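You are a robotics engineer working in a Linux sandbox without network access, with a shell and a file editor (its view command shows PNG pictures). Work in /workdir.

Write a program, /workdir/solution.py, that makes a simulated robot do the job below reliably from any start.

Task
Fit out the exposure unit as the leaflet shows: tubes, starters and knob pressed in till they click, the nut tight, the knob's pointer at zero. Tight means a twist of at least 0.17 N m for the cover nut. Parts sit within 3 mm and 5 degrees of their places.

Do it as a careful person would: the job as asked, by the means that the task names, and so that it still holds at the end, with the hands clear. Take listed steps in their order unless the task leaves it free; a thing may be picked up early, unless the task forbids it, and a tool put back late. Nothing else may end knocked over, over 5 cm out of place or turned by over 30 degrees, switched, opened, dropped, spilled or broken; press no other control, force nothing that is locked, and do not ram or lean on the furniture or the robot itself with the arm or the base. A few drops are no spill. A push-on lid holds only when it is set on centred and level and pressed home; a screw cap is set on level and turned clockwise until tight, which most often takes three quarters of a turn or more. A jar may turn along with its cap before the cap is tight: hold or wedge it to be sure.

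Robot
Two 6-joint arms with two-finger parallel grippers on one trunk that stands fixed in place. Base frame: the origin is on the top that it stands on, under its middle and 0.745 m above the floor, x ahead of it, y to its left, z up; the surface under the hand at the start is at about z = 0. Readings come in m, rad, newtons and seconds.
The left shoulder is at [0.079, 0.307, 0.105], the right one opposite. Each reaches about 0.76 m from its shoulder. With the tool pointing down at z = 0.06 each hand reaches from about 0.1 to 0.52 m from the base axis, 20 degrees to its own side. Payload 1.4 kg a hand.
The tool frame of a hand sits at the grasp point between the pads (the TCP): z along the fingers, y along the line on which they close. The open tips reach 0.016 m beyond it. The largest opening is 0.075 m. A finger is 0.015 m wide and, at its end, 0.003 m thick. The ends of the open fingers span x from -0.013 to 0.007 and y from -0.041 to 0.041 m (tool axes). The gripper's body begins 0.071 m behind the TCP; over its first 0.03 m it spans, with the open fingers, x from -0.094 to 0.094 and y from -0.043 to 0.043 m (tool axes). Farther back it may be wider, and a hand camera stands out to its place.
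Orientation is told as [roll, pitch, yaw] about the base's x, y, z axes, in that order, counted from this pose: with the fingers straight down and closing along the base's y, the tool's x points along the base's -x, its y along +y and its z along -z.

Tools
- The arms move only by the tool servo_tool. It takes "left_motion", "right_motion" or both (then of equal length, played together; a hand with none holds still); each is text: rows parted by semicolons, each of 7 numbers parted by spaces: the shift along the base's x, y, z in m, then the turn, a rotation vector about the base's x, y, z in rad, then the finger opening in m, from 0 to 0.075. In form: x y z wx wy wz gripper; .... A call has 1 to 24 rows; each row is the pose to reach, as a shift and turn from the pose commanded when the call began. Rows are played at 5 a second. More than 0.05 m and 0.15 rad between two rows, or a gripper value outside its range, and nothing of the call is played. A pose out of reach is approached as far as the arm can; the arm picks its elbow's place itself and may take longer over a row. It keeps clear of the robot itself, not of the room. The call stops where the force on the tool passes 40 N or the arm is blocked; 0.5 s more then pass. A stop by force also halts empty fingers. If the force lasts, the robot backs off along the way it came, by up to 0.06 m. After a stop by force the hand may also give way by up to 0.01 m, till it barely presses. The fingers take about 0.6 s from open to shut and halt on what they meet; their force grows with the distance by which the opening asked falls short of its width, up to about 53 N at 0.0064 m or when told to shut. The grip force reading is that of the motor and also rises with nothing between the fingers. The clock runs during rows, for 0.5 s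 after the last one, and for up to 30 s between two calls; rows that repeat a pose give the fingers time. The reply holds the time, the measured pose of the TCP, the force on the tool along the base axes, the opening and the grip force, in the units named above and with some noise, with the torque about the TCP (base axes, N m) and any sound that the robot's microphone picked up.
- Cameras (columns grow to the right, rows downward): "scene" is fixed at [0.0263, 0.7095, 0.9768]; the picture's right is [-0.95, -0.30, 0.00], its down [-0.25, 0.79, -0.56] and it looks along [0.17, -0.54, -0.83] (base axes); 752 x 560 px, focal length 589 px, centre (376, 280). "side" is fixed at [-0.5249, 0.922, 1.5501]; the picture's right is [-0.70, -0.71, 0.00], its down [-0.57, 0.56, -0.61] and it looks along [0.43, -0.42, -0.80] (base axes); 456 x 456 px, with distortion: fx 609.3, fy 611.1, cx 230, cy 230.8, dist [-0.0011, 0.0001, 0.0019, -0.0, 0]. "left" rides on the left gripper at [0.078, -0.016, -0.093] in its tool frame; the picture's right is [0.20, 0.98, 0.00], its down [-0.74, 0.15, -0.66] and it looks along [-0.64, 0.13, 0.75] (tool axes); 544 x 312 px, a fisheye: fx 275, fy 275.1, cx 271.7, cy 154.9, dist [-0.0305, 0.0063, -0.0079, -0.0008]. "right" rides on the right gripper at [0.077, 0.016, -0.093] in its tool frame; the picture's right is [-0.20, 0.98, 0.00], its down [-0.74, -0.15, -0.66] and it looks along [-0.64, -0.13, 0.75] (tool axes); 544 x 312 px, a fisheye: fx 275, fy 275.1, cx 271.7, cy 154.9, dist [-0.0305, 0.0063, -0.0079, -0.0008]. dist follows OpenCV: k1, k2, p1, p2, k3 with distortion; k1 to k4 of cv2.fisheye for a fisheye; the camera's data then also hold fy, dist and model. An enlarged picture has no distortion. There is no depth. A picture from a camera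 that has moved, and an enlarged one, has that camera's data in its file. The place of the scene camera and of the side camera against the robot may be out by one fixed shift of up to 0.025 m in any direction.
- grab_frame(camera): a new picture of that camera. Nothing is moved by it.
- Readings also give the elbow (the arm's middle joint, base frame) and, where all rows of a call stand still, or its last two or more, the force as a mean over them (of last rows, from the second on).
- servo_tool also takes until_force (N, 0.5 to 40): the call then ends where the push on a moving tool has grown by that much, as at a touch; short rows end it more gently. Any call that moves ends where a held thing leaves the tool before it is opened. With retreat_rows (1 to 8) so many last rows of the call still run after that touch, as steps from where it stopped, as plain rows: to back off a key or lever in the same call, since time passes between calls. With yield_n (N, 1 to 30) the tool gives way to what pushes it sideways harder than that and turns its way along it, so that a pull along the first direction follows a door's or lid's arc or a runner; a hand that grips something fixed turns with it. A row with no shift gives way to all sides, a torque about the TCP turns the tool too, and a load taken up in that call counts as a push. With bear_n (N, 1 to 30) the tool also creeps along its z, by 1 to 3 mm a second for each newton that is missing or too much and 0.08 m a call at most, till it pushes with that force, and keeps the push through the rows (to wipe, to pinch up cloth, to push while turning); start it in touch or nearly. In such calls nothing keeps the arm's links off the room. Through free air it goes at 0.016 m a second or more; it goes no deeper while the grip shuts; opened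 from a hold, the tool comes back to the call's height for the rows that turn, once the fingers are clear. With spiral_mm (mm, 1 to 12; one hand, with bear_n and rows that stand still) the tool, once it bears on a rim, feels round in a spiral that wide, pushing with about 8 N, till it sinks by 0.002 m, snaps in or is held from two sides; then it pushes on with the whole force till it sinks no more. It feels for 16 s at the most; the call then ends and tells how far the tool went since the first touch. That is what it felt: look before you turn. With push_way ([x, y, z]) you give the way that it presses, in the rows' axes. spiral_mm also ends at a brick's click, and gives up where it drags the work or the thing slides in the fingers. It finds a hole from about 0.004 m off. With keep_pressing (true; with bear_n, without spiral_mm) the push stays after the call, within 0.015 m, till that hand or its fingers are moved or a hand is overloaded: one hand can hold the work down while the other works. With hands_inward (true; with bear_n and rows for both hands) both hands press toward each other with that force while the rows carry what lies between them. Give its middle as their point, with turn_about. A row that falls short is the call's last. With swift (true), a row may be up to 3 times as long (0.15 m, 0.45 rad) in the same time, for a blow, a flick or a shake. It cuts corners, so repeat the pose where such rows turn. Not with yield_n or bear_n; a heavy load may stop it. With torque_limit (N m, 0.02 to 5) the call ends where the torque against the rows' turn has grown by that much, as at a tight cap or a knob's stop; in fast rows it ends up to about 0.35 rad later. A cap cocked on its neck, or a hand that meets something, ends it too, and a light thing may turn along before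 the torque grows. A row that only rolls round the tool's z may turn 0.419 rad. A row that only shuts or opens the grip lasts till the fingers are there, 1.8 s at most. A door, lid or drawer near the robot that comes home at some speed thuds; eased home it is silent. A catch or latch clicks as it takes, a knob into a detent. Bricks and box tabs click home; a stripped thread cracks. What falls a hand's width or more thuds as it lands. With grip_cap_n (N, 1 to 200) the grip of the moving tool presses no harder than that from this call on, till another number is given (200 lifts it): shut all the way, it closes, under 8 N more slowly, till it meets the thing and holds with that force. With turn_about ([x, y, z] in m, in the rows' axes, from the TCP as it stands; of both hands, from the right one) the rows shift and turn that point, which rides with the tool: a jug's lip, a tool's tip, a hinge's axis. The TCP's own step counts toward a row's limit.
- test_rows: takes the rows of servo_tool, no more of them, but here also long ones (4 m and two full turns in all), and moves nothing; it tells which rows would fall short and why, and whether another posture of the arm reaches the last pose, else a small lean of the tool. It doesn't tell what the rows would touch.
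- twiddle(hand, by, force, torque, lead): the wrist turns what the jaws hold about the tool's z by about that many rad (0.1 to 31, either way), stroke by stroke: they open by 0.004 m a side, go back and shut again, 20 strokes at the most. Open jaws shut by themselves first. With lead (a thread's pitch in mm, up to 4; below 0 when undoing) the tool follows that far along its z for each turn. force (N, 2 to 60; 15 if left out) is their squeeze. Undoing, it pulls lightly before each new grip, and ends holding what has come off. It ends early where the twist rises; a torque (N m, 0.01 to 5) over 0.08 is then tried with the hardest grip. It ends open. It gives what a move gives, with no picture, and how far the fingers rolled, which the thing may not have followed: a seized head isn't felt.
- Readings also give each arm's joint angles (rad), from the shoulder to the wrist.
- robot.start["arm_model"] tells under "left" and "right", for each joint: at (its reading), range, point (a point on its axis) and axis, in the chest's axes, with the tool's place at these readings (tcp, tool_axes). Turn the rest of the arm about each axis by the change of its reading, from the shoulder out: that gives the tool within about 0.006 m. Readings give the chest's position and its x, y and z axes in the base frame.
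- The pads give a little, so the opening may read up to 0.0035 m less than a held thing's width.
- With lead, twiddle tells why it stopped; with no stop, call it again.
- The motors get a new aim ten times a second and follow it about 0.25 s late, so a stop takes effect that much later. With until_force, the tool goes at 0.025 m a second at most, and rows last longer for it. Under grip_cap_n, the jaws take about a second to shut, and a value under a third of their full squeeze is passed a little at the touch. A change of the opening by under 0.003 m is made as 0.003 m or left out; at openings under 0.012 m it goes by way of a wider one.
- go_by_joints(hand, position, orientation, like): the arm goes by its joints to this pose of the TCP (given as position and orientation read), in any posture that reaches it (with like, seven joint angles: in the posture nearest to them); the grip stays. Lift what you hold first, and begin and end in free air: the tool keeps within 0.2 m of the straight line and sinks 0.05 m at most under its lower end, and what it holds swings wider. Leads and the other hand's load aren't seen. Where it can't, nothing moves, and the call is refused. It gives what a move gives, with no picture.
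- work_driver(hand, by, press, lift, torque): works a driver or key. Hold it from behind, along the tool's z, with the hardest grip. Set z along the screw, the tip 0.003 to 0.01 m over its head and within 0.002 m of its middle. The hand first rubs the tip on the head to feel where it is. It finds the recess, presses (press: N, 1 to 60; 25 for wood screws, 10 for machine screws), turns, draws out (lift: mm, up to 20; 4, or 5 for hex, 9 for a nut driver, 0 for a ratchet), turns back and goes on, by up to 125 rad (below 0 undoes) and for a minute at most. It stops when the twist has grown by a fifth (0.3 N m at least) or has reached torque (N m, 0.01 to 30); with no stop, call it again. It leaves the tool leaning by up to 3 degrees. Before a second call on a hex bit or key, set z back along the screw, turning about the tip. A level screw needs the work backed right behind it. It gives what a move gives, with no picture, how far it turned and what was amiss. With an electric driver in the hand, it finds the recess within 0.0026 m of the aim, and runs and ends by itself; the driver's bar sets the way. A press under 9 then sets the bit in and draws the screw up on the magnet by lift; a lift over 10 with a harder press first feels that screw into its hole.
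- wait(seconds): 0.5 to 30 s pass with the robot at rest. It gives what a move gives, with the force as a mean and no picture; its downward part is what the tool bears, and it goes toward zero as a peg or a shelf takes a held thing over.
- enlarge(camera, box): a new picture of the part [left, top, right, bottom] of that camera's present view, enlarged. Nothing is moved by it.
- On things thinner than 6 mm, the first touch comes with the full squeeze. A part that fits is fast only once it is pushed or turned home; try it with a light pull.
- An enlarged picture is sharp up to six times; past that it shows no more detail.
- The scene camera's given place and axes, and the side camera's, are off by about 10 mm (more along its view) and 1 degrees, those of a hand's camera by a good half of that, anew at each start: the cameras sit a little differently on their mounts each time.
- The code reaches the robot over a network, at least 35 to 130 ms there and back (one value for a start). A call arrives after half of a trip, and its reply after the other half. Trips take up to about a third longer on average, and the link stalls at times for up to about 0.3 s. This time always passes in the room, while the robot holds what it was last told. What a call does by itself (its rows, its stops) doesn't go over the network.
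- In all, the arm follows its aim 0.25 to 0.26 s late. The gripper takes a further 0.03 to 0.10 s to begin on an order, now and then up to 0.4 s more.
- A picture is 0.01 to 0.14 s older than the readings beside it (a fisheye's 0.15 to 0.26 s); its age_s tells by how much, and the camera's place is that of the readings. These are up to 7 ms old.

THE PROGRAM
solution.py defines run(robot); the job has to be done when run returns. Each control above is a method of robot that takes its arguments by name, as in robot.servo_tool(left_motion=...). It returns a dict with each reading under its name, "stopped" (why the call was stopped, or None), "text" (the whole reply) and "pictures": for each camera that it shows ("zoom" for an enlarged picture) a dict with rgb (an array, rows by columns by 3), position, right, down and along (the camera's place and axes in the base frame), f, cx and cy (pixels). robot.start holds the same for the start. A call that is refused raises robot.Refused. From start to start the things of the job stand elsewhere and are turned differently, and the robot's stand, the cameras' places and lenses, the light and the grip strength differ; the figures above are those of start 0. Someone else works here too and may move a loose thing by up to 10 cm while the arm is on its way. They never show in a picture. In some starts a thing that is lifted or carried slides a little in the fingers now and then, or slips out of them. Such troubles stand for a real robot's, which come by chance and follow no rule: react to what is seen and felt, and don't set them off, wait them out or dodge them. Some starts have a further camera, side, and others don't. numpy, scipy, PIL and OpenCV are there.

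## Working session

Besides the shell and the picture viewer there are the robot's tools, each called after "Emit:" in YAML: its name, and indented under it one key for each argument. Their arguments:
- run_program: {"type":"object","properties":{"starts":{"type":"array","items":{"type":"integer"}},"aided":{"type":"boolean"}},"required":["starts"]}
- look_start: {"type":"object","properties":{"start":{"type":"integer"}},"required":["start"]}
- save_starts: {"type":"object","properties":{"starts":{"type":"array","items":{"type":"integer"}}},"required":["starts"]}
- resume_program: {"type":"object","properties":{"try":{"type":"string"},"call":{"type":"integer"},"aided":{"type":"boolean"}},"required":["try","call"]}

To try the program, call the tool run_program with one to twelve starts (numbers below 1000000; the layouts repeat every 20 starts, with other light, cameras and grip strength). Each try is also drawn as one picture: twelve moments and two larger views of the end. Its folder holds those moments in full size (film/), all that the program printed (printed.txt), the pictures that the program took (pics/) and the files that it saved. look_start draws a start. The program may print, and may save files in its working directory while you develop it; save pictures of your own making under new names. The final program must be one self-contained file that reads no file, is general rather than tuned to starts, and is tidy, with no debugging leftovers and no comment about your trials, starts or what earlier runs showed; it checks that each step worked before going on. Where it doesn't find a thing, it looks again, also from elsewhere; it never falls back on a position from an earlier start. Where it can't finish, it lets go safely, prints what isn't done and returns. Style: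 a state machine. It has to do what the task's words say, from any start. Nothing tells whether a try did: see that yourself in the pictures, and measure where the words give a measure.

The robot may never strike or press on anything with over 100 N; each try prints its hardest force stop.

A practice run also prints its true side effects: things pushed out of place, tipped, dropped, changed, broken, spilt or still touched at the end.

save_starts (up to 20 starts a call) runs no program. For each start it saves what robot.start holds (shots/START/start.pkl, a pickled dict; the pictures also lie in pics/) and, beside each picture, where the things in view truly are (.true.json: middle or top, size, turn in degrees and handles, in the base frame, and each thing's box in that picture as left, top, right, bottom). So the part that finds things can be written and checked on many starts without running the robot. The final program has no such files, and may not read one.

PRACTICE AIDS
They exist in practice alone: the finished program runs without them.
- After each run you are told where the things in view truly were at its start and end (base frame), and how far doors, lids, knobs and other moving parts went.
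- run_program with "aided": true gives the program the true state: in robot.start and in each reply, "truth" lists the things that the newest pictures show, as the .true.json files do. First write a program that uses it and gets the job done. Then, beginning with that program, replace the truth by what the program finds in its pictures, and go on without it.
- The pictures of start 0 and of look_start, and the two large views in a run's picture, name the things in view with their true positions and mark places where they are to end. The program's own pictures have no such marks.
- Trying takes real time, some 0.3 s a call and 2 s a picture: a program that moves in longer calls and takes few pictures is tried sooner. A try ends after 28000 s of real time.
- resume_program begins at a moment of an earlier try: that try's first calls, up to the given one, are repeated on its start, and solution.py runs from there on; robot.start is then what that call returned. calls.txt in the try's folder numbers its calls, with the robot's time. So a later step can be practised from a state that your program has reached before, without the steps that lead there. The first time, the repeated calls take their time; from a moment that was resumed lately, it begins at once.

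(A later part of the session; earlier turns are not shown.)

```bash
cd /workdir; cat src/g_skills.py
```

```text
# ---------------------------------------------------------------- looking about

KNOWN = np.zeros((6, 6))
SIGHT = unit(np.array([0, -0.25, 1]))
ATTITUDES = combine(spins(24), np.array([pose(R=DOWN @ rot((a * DEG, b * DEG, 0))) for a in range(-30, 31, 15) for b in range(-30, 31, 15)]))
AROUND = np.r_[np.eye(3), -np.eye(3)]
NEAR = 0.42


class Part:
    """A part as far as it is known: its pose, the covariance of that, the arm that tells so, and its seat once it is in."""

    def __init__(self, kind, T, cov, witness):
        self.kind, self.T, self.cov, self.witness, self.seat = kind, T, cov, witness, None


class Bench:
    """The two arms and the parts, and the skills to get about and to look."""

    def __init__(self, robot):
        self.robot, self.board, self.parts, self.heard = robot, pose(), [], []
        self.arms = [Arm(robot, name, self.heard) for name in ("left", "right")]

    def bodies(self, without=None):
        return [(UNIT, pose()), (TUBE_REST, self.board), *[(part.kind.shape, part.T) for part in self.parts if part is not without]]

    def other(self, arm):
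        return self.arms[arm is self.arms[0]]

    def terrain(self, arm=None, without=None):
        """What stands on the table; for an arm also the robot itself, with the other arm parked."""
        fixed = [(shape, self.board) for shape in (BOARD, LEAFLET, WALLS)]
        pieces = [apply(T, P) for shape, T in fixed + self.bodies(without) for P in shape.pieces]
        if arm:
            other = self.other(arm)
            hand = apply(other.tool_at(other.parked), hand_points(WIDE)[1])[:, None] + 0.018 * AROUND
            limbs = arm_points(other, other.parked)[:, None] + 0.054 * AROUND
            parked = apply(inv(other.base), np.vstack([hand, limbs]).reshape(-1, 3))
            pieces += [apply(arm.base, P) for P in (*KEEP_OUT.pieces, parked)]
        return Terrain(pieces)

    def travel(self, arm, goal):
        """Takes the arm to these joint angles, with the other one out of the way."""
        for mover, target in ((self.other(arm), self.other(arm).parked), (arm, goal)):
            if not np.abs(mover.links - target).max() < (0.003 if mover is arm else 0.1):
                for links in route(mover, self.terrain(mover, mover.held), target):
                    mover.go(links, 0.12 if mover.held else 0.18)

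    def viewpoint(self, arm, target, distance, roll=None):
        """The cost and the joint angles of a pose from which the hand's camera has a free, steep view of the target."""
        tools = np.concatenate([ATTITUDES] * 3)
        reach = distance * np.repeat((1, 0.85, 1.25), len(ATTITUDES))
        tools[:, :3, 3] = target - np.einsum("nij,nj->ni", tools[:, :3, :3], apply(arm.mount, reach[:, None] * SIGHT))
        terrain, links, eyes = self.terrain(arm), arm.links_for(tools), (tools @ arm.mount)[:, :3, 3]
        cost = rate(arm, terrain, tools, WIDE, 0) + 3 * np.abs(np.log(reach / distance)) - 5 * unit(eyes - target)[:, 2]
        cost += np.interp(terrain.clearance(apply_all(tools, hand_points(WIDE)[0][::9])), (0.02, 0.05), (2, 0), left=np.inf)
        cost += 0.1 * np.abs(links - arm.links).sum(1) + (0 if roll is None else 2 * np.abs(links[:, 5] - roll))
        for k in np.argsort(cost)[:60]:
            free = cast([(UNIT, pose())], eyes[k], unit(target - eyes[k])[None])[0][0] > reach[k] - 0.02
            if np.isfinite(cost[k]) and free:
                return cost[k], links[k]
        return np.inf, None

    def look_at(self, target, distance, arms=None, roll=None):
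        """Points a hand's camera at the target; gives that arm, or None if neither can."""
        options = [(*self.viewpoint(arm, np.array(target), distance, roll), arm) for arm in arms or self.arms]
        _, links, arm = min(options, key=cheapness)
        if links is None:
            return None
        self.travel(arm, links)
        self.open_wide(arm)
        return arm

    def open_wide(self, arm):
        """Gets the fingers out of the camera's view, if there is room."""
        if arm.opening < WIDE and self.terrain(arm).clearance(apply(arm.tool, hand_points(WIDE)[0])) > 0.007:
            arm.set_fingers(WIDE)

    def see(self, arm, view, shape, T, cov, others, carried=False, alike=0.55, support=0.45, deviations=np.inf):
        """The pose of a shape that is expected at T, or None if the view does not show it within so many deviations."""
        doubt = arm.doubt(T, cov, carried)
        fit = locate(view, shape, T, doubt, others)
        shift = gap(fit.T, T)[:3]
        if fit.support < support or fit.points < 12 or shift @ inv(doubt[:3, :3]) @ shift > deviations ** 2:
            return None
        return arm.learn(view, T, cov, fit, carried) if likeness(view, shape, fit.T, others)[0] >= alike else None

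    def see_fingers(self, arm):
        """Finds out how the camera sits on the hand."""
        view = arm.photo(apply(arm.tool, [(0, side * (arm.width / 2 + 0.012), z) for side in (-1, 1) for z in (-0.03, 0.025)]))
        view.cover = []
        return self.see(arm, view, hand_shape(arm.width, shown=2), arm.tool, KNOWN, [], carried=True, alike=0) is not None

    def see_unit(self, arm, view):
        held = [(arm.held.kind.shape, arm.tool @ arm.grip)] if arm.held else []
        return self.see(arm, view, UNIT, pose(), KNOWN, self.bodies(arm.held)[1:] + held, alike=0) is not None

    def calibrate(self, arm):
        """Looks at the unit and the fingers from several sides."""
        seen = 0
        for roll, y in ((0, 0), (1.3, -0.08), (-1.3, -0.08), (0.6, 0.05), (-0.6, -0.04)):
            if seen < 3 and self.look_at((0, y, 0.03), 0.24, [arm], roll):
                seen += self.see_unit(arm, arm.photo())
                self.see_fingers(arm)
        if seen < 2:
            raise Trouble(f"the {arm.name} camera does not show the unit")

    def see_part(self, arm, part):
        """Whether the part shows about where and how it is thought to lie; it is then known better."""
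        kind, others = part.kind, self.bodies(part)
        view = arm.photo(apply(part.T, kind.shape.points * (1 + 0.012 / kind.radius)))
        cov = part.cov + spread((0.01, 0.01, 0.002), 2) * (part.witness is not arm) * min(norm(part.T[:2, 3]) / 0.3, 1) ** 2
        T = self.see(arm, view, kind.shape, part.T, cov, others, support=0.33, deviations=4.5)
        if T is not None:
            part.T, part.cov, part.witness = put_right(view, kind, T, others), spread((0.0015, 0.0015, 0.0007), (1, 1, 2)), arm
        return T is not None and norm(gap(part.T, T)[3:]) < 1

    def sits(self, arm, part, seat):
        """Whether the part is seen to sit in the seat, if need be from other sides. The pane is looked at as a whole,
        since it would hardly slant with an edge on the rim."""
        kind, slant = part.kind, (1.4 if part.kind is PANE else 4) * DEG
        for attempt, roll in enumerate((None, 0.5, -0.5)):
            if attempt or kind is PANE:
                self.look_at(seat[:3, 3], 0.35 if kind is PANE else 0.2 + kind.radius / 2, [arm], roll)
            part.T, part.cov, part.witness = kind.nearest(seat, part.T), spread(0.003, 3), arm
            if self.see_unit(arm, arm.photo()) and self.see_part(arm, part):
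                off = gap(part.T, kind.nearest(seat, part.T))
                if norm(off[:2]) < 0.003 and abs(off[2]) < 0.004 and norm(off[3:6 - (kind is KNOB)]) < slant:
                    part.T = kind.nearest(seat, part.T)
                    return True
        return False

    def see_held(self, arm, view):
        """Finds out how the part sits in the fingers: still as it was taken, or slid and swung between the pads.
        One that is held by its edge may have sagged as well."""
        kind, tool, others = arm.held.kind, arm.tool, self.bodies(arm.held)
        T, pads = tool @ arm.taken, tool @ pose(0.01 * EZ)
        overhang = (T[:3, 3] - pads[:3, 3]) @ tool[:3, 1]
        sags = np.outer((0, 2.5 * DEG, 5 * DEG)[:1 + 2 * (abs(overhang) > 0.05)], np.sign(overhang) * np.cross(EZ, tool[:3, 1]))

        def belief(T, slide, sway, swing):
            about = lever(T[:3, 3] - pads[:3, 3])
            return about @ spread((slide, 0.0003, slide), (sway, swing, 1), tool[:3, :3]) @ about.T

        cov = belief(T, 0.001, 1, 1.5)
        fit = locate(view, kind.shape, T, arm.doubt(T, cov, True), others)
        if fit.support < 0.8:
            swings = np.outer(np.linspace(-10, 10, 21) * min(0.0025 / kind.radius, 5 * DEG), tool[:3, 1])
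            poses = [moved(pads, turn=swing + sag) @ inv(pads) @ T for swing in swings for sag in sags]
            least = max(fit.support + 0.08, 0.4), max(likeness(view, kind.shape, fit.T, others)[0] - 0.1, 0.55)
            merit = 0.0
            for _, start in search(view, kind.shape, poses, grid(0.014, 0.001, tool[:3, 0], tool[:3, 2]), 3, others, keep=3 * len(sags)):
                wide = belief(start, 0.003, len(sags), 4)
                slid = Fit([view], kind.shape, start, arm.doubt(start, wide, True), others, widths=(5, 3, 1.5, 1))
                match = np.array([slid.support, likeness(view, kind.shape, slid.T, others)[0]])
                if np.all(match > least) and match.sum() > merit:
                    T, cov, fit, merit, arm.taken = start, wide, slid, match.sum(), inv(tool) @ slid.T
        seen = fit.support > 0.25
        if seen:
            T = arm.learn(view, T, cov, fit, carried=True)
            arm.grip = inv(arm.tool) @ T
            if kind is not COVER:
                slide = inv(T) @ put_right(view, kind, T, others)
                arm.grip, arm.taken = arm.grip @ slide, arm.taken @ slide
        return seen

    def see_pointer(self, arm, knob):
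        """The angle by which the seated knob's pointer is off zero."""
        if self.see_unit(arm, arm.photo()) and self.see_part(arm, knob):
            T, view = pose(knob.T[:3, 3], yaw=yaw_of(knob.T)), arm.photo(apply(knob.T, 0.025 * AROUND))
            fit = Fit([view], Shape([POINTER]), T, spread((0.001, 0.001, 0.0001), (0.1, 0.1, 8)),
                      [(Shape(rounds=KNOB_BODY), T)], widths=(5, 3, 1.5, 1), spacing=3)
            if fit.support > 0.5:
                return yaw_of(fit.T)
        raise Trouble("the knob's pointer does not show")

    def missing(self):
        return [kind for kind in KINDS if sum(part.kind is kind for part in self.parts) < len(kind.seats)]

    def known(self, kind, place, within=0.016):
        return any(norm(place - part.T[:len(place), 3]) < within for part in self.parts if part.kind is kind)

    def note(self, arm, view, kind, fit):
        """Adds a part that was found, unless it is known already."""
        T, cov = settled(kind, put_right(view, kind, fit.T, self.bodies()), view.T[:3, 3], self.terrain(), self.board)
        taken = [kind.shape.contains(apply(inv(part.T), T[:3, 3]), 0.003) for part in self.parts if part.kind is kind]
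        fresh = on_table(T[:3, 3]) and not any(taken)
        if fresh:
            self.parts.append(Part(kind, T, cov, arm))
        return fresh

    def scan_for_large(self, arm, view, kind, find, sure):
        """Notes the parts of a large kind that are well in sight; gives the places of those that are not."""
        doubtful = []
        while kind in self.missing() and len(doubtful) < 2:
            known = [(part.kind.shape, part.T) for part in self.parts if part.seat is None or part.kind is kind]
            view.blank_out([(LEAFLET, self.board), (STAND, arm.base), *known, *doubtful] + [(UNIT, pose())] * (find is find_on_table))
            fit = find(view, kind, self.bodies())
            if fit is None:
                break
            if fit.shown < sure or norm(fit.T[:3, 3] - view.T[:3, 3]) > NEAR:
                doubtful.append((kind.shape, fit.T))
            elif not self.note(arm, view, kind, fit):
                break
        return [T[:2, 3] for _, T in doubtful]

    def scan_for_small(self, arm, view, kind):
        """Notes the parts of a small kind that a closer picture confirms; gives the places of the other likely spots."""
        view.blank_out([(LEAFLET, self.board), (STAND, arm.base), *[(part.kind.shape, part.T) for part in self.parts if part.kind.small]])
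        eye, leads = view.T[:3, 3], []
        for uv in spots(view, kind.paint, 2.5e-5, 1.5e-3)[:6]:
            ray = view.rays(uv)
            level = max(eye[2] + ray[2] * cast([*self.bodies(), (BOARD, self.board)], eye, ray[None])[0][0], TABLE)
            place = view.on_level(uv, level + 0.014)
            if kind in self.missing() and on_table(place) and not self.known(kind, place):
                closer = norm(place - eye) < NEAR and arm.photo(place + 0.036 * AROUND)
                fit = closer and find_small(closer, kind, place, level, self.bodies())
                if fit:
                    self.note(arm, closer, kind, fit)
                else:
                    leads.append(place[:2])
        return leads

    def scan(self, arm, finders, sure):
        """Looks for the missing parts from where the arm is; gives the places that deserve a closer look."""
        view, leads = arm.photo(), []
        for kind in reversed(self.missing()):
            if kind.small:
                leads += [(kind, place) for place in self.scan_for_small(arm, view, kind)]
            else:
                leads += [(kind, place) for find in finders for place in self.scan_for_large(arm, view, kind, find, sure)]
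        return leads


# ---------------------------------------------------------------- handling

TIGHT = 0.33  # N m as read; the wrist's friction makes up about 0.06 of it
LIGHT = 25  # N; a grip that slips before it can do harm


class Hands(Bench):
    """The skills to take parts and to fit them."""

    def grasp(self, part, move, trusting):
        """Comes down on the part, aiming by eye on the way, and shuts the fingers on it."""
        arm, kind = move.arm, part.kind

        def tool(share):
            return move.backed_off(kind.nearest(part.T, move.start) @ move.grip, share)

        self.travel(arm, arm.links_for(tool(1)))
        self.open_wide(arm)
        try:
            for share in (0.4, 0):
                far_off = share and move.way[1].any()
                if not (self.see_part(arm, part) or trusting or far_off):
                    raise Trouble(f"the {kind.name} is not where it was")
                if share:
                    arm.set_fingers(move.width + SPARE)
                arm.slide(tool(share))
            arm.home_in(tool(0), apply(tool(0), EZ * 0.01), np.array([0.0013, 0.0013, 0.001, 0.03, 0.03, 0.03]))
            off = gap(inv(tool(0)) @ arm.tool, pose()) * (1, 0, 1, 0, 1, 0)
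            self.pinch(arm, kind, move.width)
        except Trouble:
            if move.way[1].any():
                arm.set_fingers(move.width + SPARE)
                arm.go(arm.links_for(tool(1)), 0.06)
            raise
        arm.held, arm.grip = part, inv(move.grip @ pose(off[:3], rot(off[3:])))
        arm.taken = arm.grip

    @staticmethod
    def pinch(arm, kind, width, squeeze=200):
        arm.set_fingers(0, squeeze)
        if not -0.004 < arm.width - width < 0.003:
            raise Trouble(f"the fingers missed the {kind.name}")

    def check_hold(self, arm, move, points=np.zeros((0, 3))):
        """Makes sure that the part is still held, and how; the picture takes in the points as well."""
        kind = arm.held.kind
        view = arm.photo(np.vstack([apply(arm.tool @ arm.grip, kind.shape.points * (1 + 0.008 / kind.radius)), points]))
        if len(points):
            self.see_unit(arm, view)
        if arm.width < move.width - 0.004 or not self.see_held(arm, view) and not kind.broad:
            raise Trouble(f"the {kind.name} has slipped in the fingers")

    def let_go(self, arm):
        """Opens the hand and lifts it clear."""
        part, arm.held = arm.held, None
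        if part:
            part.T, part.cov, part.witness = arm.tool @ arm.grip, spread((0.003, 0.003, 0.002), 4), arm
        arm.bear()
        arm.relax()
        arm.set_fingers(min(arm.width + SPARE, WIDE) if arm.opening == 0 else arm.opening)
        arm.go(lifted(arm, arm.links, 0.045), 0.06)

    def put_down(self, arm, T):
        part, kind = arm.held, arm.held.kind
        self.travel(arm, arm.links_for(raised(T, 0.03) @ inv(arm.grip)))
        self.see_held(arm, arm.photo(apply(arm.tool @ arm.grip, kind.shape.points * 1.4)))
        T = kind.nearest(T, arm.tool @ arm.grip)
        arm.slide(raised(T, 0.006) @ inv(arm.grip))
        arm.grope([raised(T, -0.002) @ inv(arm.grip)])
        self.let_go(arm)
        R = turn_onto(T[:3, 2], EZ) @ T[:3, :3] if T[2, 2] > 0.8 else T[:3, :3]
        part.T = kind.resting(R, *part.T[:2, 3], apply(T, kind.shape.points)[:, 2].min())
        part.cov = spread((0.004, 0.004, 0.0007), (1, 1, 4))

    def put_away(self, arm, origin):
        """Puts the held part on free ground or back where it came from, or else straight down; one that is fast stays."""
        kind, terrain = arm.held.kind, self.terrain(arm, arm.held)
        arm.bear()
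        arm.relax()
        higher = lifted(arm, arm.links, 0.02)
        arm.go(higher, 0.04)
        if arm.tool[2, 3] < arm.tool_at(higher)[2, 3] - 0.012:
            return self.let_go(arm)
        sites, cost = rest_sites(terrain, kind, 3000)
        back = np.inf if within_unit(origin) else 2 if kind.small else -5
        sites, cost = combine(np.array([origin, *sites]), kind.turns), np.repeat([back, *cost], len(kind.turns))
        cost = cost + rate(arm, terrain, raised(sites, 0.004) @ inv(arm.grip), arm.width + SPARE, 0.03)
        cost += 4 * norm(sites[:, :3, 3] - arm.tool[:3, 3], axis=1)
        try:
            if np.isfinite(cost.min()):
                return self.put_down(arm, sites[cost.argmin()])
        except Trouble as trouble:
            print(f"Setback: {trouble}.")
        if arm.held and arm.width > 0.002:
            below = np.vstack([apply(arm.grip, kind.cloud), *hand_points(arm.width)])
            arm.go(lifted(arm, arm.links, -max(terrain.headroom(apply(arm.tool, below), [0])[0], 0)), 0.04)
        self.let_go(arm)

    def offset(self, arm, seat):
        """How far the held part is from its seat."""
        now = arm.tool @ arm.grip
        return gap(now, arm.held.kind.nearest(seat, now))

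    def past_rims(self, arm, seat):
        """The poses by which one side of the held part dips past each rim and slides to the wall, and the other follows."""
        kind, poses = arm.held.kind, []
        extent = np.abs(kind.shape.points @ seat[:3, :3].T).max(0)
        for height, axes, dip, leeway in kind.guides:
            options = []
            for side in np.outer((1, -1), axes * np.where(apply(arm.tool, arm.grip[:3, 3]) > arm.tool[:3, 3], 1, -1)):
                tilt = np.cross(EZ, side * dip / extent)
                steps = [(height + dip * axes.sum() + 0.003, -leeway, tilt), (height, -leeway, tilt), (height, leeway + 0.002, tilt),
                         (max(height - dip, kind.drop), leeway + 0.002, 0 * tilt)]
                options.append([moved(seat, z * EZ + shift * side, turn) for z, shift, turn in steps])
            poses += max(options, key=lambda option: min(arm.room(arm.links_for(option @ inv(arm.grip))).min(), 0.02))
        return poses

    def into_round(self, arm, seat, whim):
        """The poses by which the held part, leaning, hooks the rim of a round fit, slides till that centres it, and rights itself."""
        kind, terrain, options = arm.held.kind, self.terrain(arm, arm.held), []
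        foot = pose(kind.shape.lo[2] * EZ)
        leans, before, past, deep = ((12, 7, 0), -0.003, 0.006, 0.003) if kind.peg else ((20, 13, 7), -0.0015, 0.008, 0.007)
        for way, most in itertools.product(spins(12)[:, :3, 0], leans):
            lean = min(most * DEG, 0.008 / (kind.shape.points @ seat[:3, :3].T @ way).max())
            tilt, onward = lean * np.cross(EZ, way), way if kind.peg else -way
            steps = [(0.005, before, tilt), (-deep, before, tilt), (-deep - 0.0005, past, tilt), (-deep - 0.0015, 0.6 * past, 0 * tilt),
                     (-0.007, 0.001, 0 * tilt)]
            poses = np.array([moved(seat @ foot, (kind.entry + z) * EZ + shift * onward, turn) for z, shift, turn in steps]) @ inv(foot)
            cost = rate(arm, terrain, poses[:3] @ inv(arm.grip), arm.width, 0).max()
            options.append((min(cost, 50) - 25 * lean + whim * CHANCE.random(), list(poses)))
        return min(options, key=cheapness)[1]

    def insert(self, move, whim):
        """Lowers the held part into its seat; gives the height at which it came to rest."""
        arm, kind = move.arm, move.arm.held.kind
        seat = raised(move.end, -kind.drop)
        corners = (apply(seat, kind.shape.points)[::7, None] + 0.025 * AROUND).reshape(-1, 3)
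        self.travel(arm, arm.links_for(raised(seat, kind.lift) @ inv(arm.grip)))
        if not self.see_unit(arm, arm.photo()) and kind not in (REFLECTOR, PANE):
            raise Trouble("the unit is not where it was")
        self.check_hold(arm, move, corners)
        seat = kind.nearest(seat, arm.tool @ arm.grip)
        poses = self.past_rims(arm, seat) if kind.guides else self.into_round(arm, seat, whim)
        arm.slide(poses[0] @ inv(arm.grip))
        self.check_hold(arm, move, corners)
        if not kind.guides:
            turn = 0.0008 / max(kind.radius, 0.02)
            tolerance = np.array([0.001, 0.001, 0.002, 2 * turn, 2 * turn, 0.1 if kind.round else turn])
            arm.home_in(poses[0] @ inv(arm.grip), apply(poses[0], kind.shape.lo[2] * EZ), tolerance)
        arm.grope([T @ inv(arm.grip) for T in [*poses[1:], raised(seat, kind.drop - 0.0015)]])
        if kind.home < self.offset(arm, seat)[2] < kind.entry - 0.003:
            self.jiggle(arm, seat)
        for each in self.arms:
            each.allow_for_drift()
        return self.offset(arm, seat)[2]

    def jiggle(self, arm, seat):
        """Works a part that hangs on an edge round in a small circle."""
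        kind = arm.held.kind
        turn = min(0.002 / kind.radius, 2 * DEG)
        ring = [moved(seat, (0.003 * np.cos(a), 0.003 * np.sin(a), kind.drop), turn * np.sin(2.5 * a) * EZ) for a in np.linspace(0, 4 * np.pi, 17)]
        arm.grope([T @ inv(arm.grip) for T in [*ring, raised(seat, kind.drop - 0.0015)]])

    def last_catch(self):
        """What was last heard of a catch: "click" as it took, "pop" as it let go, or None."""
        return next((sound.replace("snap", "click") for sound in reversed(self.heard) if sound in ("snap", "click", "pop")), None)

    def press_home(self, arm):
        """Presses the held part down until it clicks, and a little more."""
        for force in (12, 18, 23, 28, 32):
            done = self.last_catch() == "click"
            arm.push(force)
            if done and force > 15:
                break
        arm.push(0)

    def holds_fast(self, arm):
        """Whether the held part withstands a light pull."""
        arm.relax()
        before = arm.tool
        arm.grope([raised(before, 0.01)])
        rise = arm.tool[2, 3] - before[2, 3]
        arm.relax()
        return rise < 0.004 and self.last_catch() != "pop"

    def turning_arc(self, part, seat):
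        """The arm and its tool poses, five degrees apart, for the best clockwise stroke round a part in its seat."""
        options, round_about = [], combine(seat[None], spins(72)[::-1])
        for arm in self.arms:
            terrain = self.terrain(arm, part)
            for tilt in TILTS[2:-2]:
                tools = round_about @ grips([0.004 * EZ], EY, -EZ, [tilt], 0.006)[0]
                cost = rate(arm, terrain, tools, part.kind.widths[0] + SPARE, 0.02)
                for first, count in itertools.product(range(72), (7, 13, 19, 25, 31)):
                    k = (first + np.arange(count)) % 72
                    options.append((cost[k].max() + cost[k].mean() + abs(tilt) / 16 + 60 / count, arm, tools[k]))
        cost, arm, tools = min(options, key=cheapness)
        if not np.isfinite(cost):
            raise Trouble(f"no way was found to turn the {part.kind.name}")
        return arm, tools

    def come_round(self, arm, part, tool):
        """Brings the open fingers down on either side of a seated round part."""
        self.travel(arm, arm.links_for(raised(tool, 0.03)))
        arm.set_fingers(part.kind.widths[0] + SPARE)
        if not self.see_unit(arm, arm.photo()):
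            raise Trouble("the unit is not where it was")
        arm.slide(tool)
        arm.home_in(tool, apply(tool, EZ * 0.01), np.array([0.0015, 0.0015, 0.002, 0.03, 0.03, 0.05]))

    def run_down(self, arm, tools):
        """One stroke on the nut with a light grip, and the way back; tells whether the nut has begun to bite."""
        self.pinch(arm, NUT, NUT.widths[0], LIGHT)
        arm.follow(arm.links_for(raised(tools[1:], -0.002)), free=False)
        bites = arm.twist > 0.115
        arm.set_fingers(NUT.widths[0] + SPARE, LIGHT)
        arm.follow(arm.links_for(tools[::-1]))
        return bites

    def pull_tight(self, arm, tools):
        """Turns the nut step by step with the hardest grip; tells whether the twist has shown it to be tight."""
        self.pinch(arm, NUT, NUT.widths[0])
        links, twists = arm.links_for(tools), [0.0]
        for before, after in zip(links, links[1:]):
            arm.follow([after], free=False, start=before)
            twists.append(arm.twist)
            if min(twists[-2:]) > TIGHT:
                return True
        arm.set_fingers(NUT.widths[0] + SPARE)
        arm.follow(links[::-1])
        return False
```

```bash
cd /workdir; cat src/h_job.py
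```

```text
# ---------------------------------------------------------------- the job

SWEEP = [(-0.13, -0.27), (-0.11, -0.47), (0.12, -0.41), (0.05, -0.23), (-0.11, 0.33), (0.13, 0.38), (-0.18, 0.0)]
WIDER = [(x, y) for y in np.arange(-0.55, 0.56, 0.22) for x in (-0.25, -0.04, 0.15)]


class Job(Hands):
    """The state machine. Each state is a method that gives the next one."""

    def __init__(self, robot):
        super().__init__(robot)
        self.part = self.move = self.arm = self.lost = None
        self.setbacks, self.rounds, self.ready = [], 0, False

    def run(self, state):
        while state:
            try:
                state = state()
            except (Trouble, self.robot.Refused) as trouble:
                print(f"Setback: {trouble}.")
                self.setbacks.append(self.next_kind())
                state = self.recover if self.setbacks.count(self.next_kind()) < 14 else None
        undone = [f"{kind.name} ({len(self.free_seats(kind))})" for kind in KINDS if self.free_seats(kind)]
        print("Not fitted: " + ", ".join(undone) if undone else "The exposure unit is fitted out.")

    def next_kind(self):
        return next((kind for kind in KINDS if self.free_seats(kind)), None)

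    def free_seats(self, kind):
        return [seat for seat in kind.seats if not any(part.seat is seat for part in self.parts)]

    def set_up(self):
        """Finds the unit, and from it how the arms and their cameras truly stand."""
        for arm in self.arms:
            arm.go(arm.parked)
            self.see_fingers(arm)
        for y in (0.15, -0.1, 0.4):
            for arm in self.arms:
                arm.base = pose((-0.35, -y, TABLE))
            arm = self.look_at((0, 0, 0.03), 0.27)
            fit = arm and find_unit(arm.photo(), UNIT)
            if fit:
                for each in self.arms:
                    each.base = inv(pose(fit.T[:3, 3] * (1, 1, 0), yaw=yaw_of(fit.T))) @ each.base
                self.calibrate(arm)
                self.calibrate(self.other(arm))
                self.ready = True
                return self.survey
        raise Trouble("the unit was not found")

    def survey(self):
        """Looks for the missing parts: where one was lost or where parts are laid out, then at what caught the eye,
        then all over the table."""
        lost, visited = self.lost, []
        wanted = [self.next_kind()] if self.rounds else KINDS
        agenda = [(0, None, place) for place in ([lost.T[:2, 3]] if lost else SWEEP)] + [(2, None, place) for place in WIDER]
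        while agenda and any(kind in wanted for kind in self.missing()):
            fellows = [lost] if lost else [part for part in self.parts if part.kind in self.missing()]
            anchor = np.mean([part.T[:2, 3] for part in fellows or self.parts[:1]] or [(0, 0)], axis=0)
            agenda.sort(key=lambda entry: entry[0] + (entry[0] == 2) * norm(entry[2] - anchor))
            _, kind, place = agenda.pop(0)
            again = sum(norm(np.subtract(place, earlier)) < 0.04 for earlier in visited)
            if kind and (again > 1 or kind not in self.missing() or self.known(kind, place)):
                continue
            visited.append(place)
            arm = self.look_at((*place, 0.01), 0.25 if kind and kind.small else 0.3, roll=CHANCE.uniform(-1.5, 1.5) if again or self.setbacks else None)
            if arm:
                finders = (find_on_table, find_on_unit) if lost and norm(place) < 0.25 else (find_on_table,)
                agenda += [(1, *lead) for lead in self.scan(arm, finders, sure=0.6 if kind and again else 0.78)]
        return self.choose

    def choose(self):
        """Takes up the next step of the leaflet, with the part of its kind that is easiest to fit."""
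        kind, plans, self.part = self.next_kind(), [], None
        self.rounds += 1
        if kind is None or self.rounds > 70:
            return self.finish
        loose = [part for part in self.parts if part.kind is kind and part.seat is None]
        inside = [part for part in loose if within_unit(part.T)]
        for part in sorted(inside or loose, key=lambda part: -part.T[2, 2]):
            seats = [seat for seat in self.free_seats(kind) if kind.lies_in(part.T, seat)] or self.free_seats(kind)
            move = Move(self, part, seats, min(self.setbacks.count(kind), 2))
            plans.append((move.cost, move, part))
            if move.cost < 4:
                break
        if not plans:
            raise Trouble(f"no {kind.name} was found")
        cost, self.move, self.part = min(plans, key=cheapness)
        self.arm = self.move.arm
        if kind is NUT and NUT.lies_in(self.part.T, NUT.seats[0]):
            return self.tighten
        if not np.isfinite(cost):
            raise Trouble(f"no way was found to grip the {kind.name}")
        return self.fetch

    def fetch(self):
        part, move = self.part, self.move
        found_again = self.lost and norm(part.T[:3, 3] - self.lost.T[:3, 3]) < 0.008
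        self.grasp(part, move, trusting=found_again and part.witness is self.arm)
        self.heard.clear()
        if move.seat is not None and part.kind.clicks and part.kind.lies_in(part.T, move.seat):
            return self.press
        self.arm.bear()
        self.arm.slide(move.backed_off(self.arm.tool, 0.9))
        self.check_hold(self.arm, move)
        return self.shift if move.seat is None else self.seat

    def shift(self):
        """Puts the part where it can be gripped better."""
        self.put_down(self.arm, self.move.end)
        return self.choose

    def seat(self):
        kind = self.part.kind
        for attempt in range(2 if kind is TUBE else 4):
            height = self.insert(self.move, 3 * attempt)
            if height < kind.home:
                return self.press if kind.clicks else self.release
            self.arm.relax()
            self.arm.slide(raised(self.arm.tool, kind.lift - height), 0.04)
        raise Trouble(f"the {kind.name} does not go in")

    def press(self):
        self.press_home(self.arm)
        if self.last_catch() != "click" and not self.holds_fast(self.arm):
            raise Trouble(f"the {self.part.kind.name} did not click")
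        return self.release

    def release(self):
        self.let_go(self.arm)
        if self.last_catch() == "pop":
            return self.choose
        return {NUT: self.tighten, KNOB: self.dial}.get(self.part.kind, self.check)

    def tighten(self):
        """Screws the nut down stroke by stroke until it is tight."""
        self.arm, tools = self.turning_arc(self.part, NUT.seats[0])
        self.come_round(self.arm, self.part, tools[0])
        for _ in range(10 * 72 // (len(tools) - 1)):
            if self.run_down(self.arm, tools) and self.pull_tight(self.arm, tools):
                self.let_go(self.arm)
                return self.check
        raise Trouble("the nut does not get tight")

    def dial(self):
        """Turns the knob until its pointer is at zero."""
        arm, knob, seat = self.arm, self.part, KNOB.seats[0]
        for _ in range(8):
            angle = self.see_pointer(arm, knob)
            if abs(angle) < 2 * DEG:
                return self.check
            arm, tools = self.turning_arc(knob, seat)
            self.arm, tool, turn = arm, tools[len(tools) // 2], np.clip(-1.1 * angle, -0.04 * len(tools), 0.04 * len(tools))
            self.come_round(arm, knob, tool)
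            self.pinch(arm, KNOB, KNOB.widths[0], LIGHT)
            about = pose(seat[:3, 3])
            turns = [about @ pose(yaw=a) @ inv(about) @ arm.tool for a in np.linspace(0, turn, 2 + int(abs(turn) / 0.08))[1:]]
            arm.follow(arm.links_for(np.array(turns)), free=False)
            self.let_go(arm)
            knob.T = knob.T @ pose(yaw=turn)
        raise Trouble("the knob's pointer does not come to zero")

    def check(self):
        """Makes sure by eye that the part sits in its seat."""
        part, kind = self.part, self.part.kind
        seat = NUT.seats[0] if kind is NUT else self.move.seat
        if not self.sits(self.arm, part, seat):
            raise Trouble(f"the {kind.name} does not sit in its place")
        part.seat, self.lost = seat, None
        return self.inspect if len(kind.seats) > 1 and not self.free_seats(kind) else self.choose

    def inspect(self):
        """Looks over the other parts of a set once the last one is in."""
        kind = self.part.kind
        self.look_at(np.mean(kind.seats, 0)[:3, 3], 0.2 + kind.radius / 2, [self.arm])
        for part in [part for part in self.parts if part.kind is kind and part is not self.part]:
            if not self.sits(self.arm, part, part.seat):
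                self.part, part.seat = part, None
                raise Trouble(f"a {kind.name} has left its place")
        return self.choose

    def recover(self):
        """Frees the hands, and looks anew for the part that gave trouble."""
        arm = self.arm
        if arm and arm.held and arm.width > 0.002 and self.last_catch() != "click":
            self.put_away(arm, self.move.start)
        elif arm and arm.opening < WIDE:
            self.let_go(arm)
        if self.setbacks.count(self.next_kind()) > 9:
            return self.finish
        if self.part in self.parts and self.part.seat is None:
            self.parts.remove(self.part)
            self.lost = self.part
        return self.take_bearings if self.ready else self.set_up

    def take_bearings(self):
        """Makes sure where the unit stands; if it has been moved, the world frame goes with it."""
        arm = self.look_at((0, 0, 0.03), 0.27, roll=CHANCE.uniform(-1, 1))
        fit = arm and not self.see_unit(arm, arm.photo()) and find_unit(arm.photo(), SHELL)
        if fit:
            back = inv(pose(fit.T[:3, 3] * (1, 1, 0), yaw=yaw_of(fit.T)))
            self.board = back @ self.board
            for part in self.parts:
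                part.T = back @ part.T if part.seat is None else part.T
            for each in self.arms:
                each.base = back @ each.base
                each.allow_for_drift(0.003)
            self.see_unit(arm, arm.photo())
        return self.survey

    def finish(self):
        for arm in self.arms:
            self.travel(arm, arm.parked)


def run(robot):
    job = Job(robot)
    job.run(job.set_up)
```

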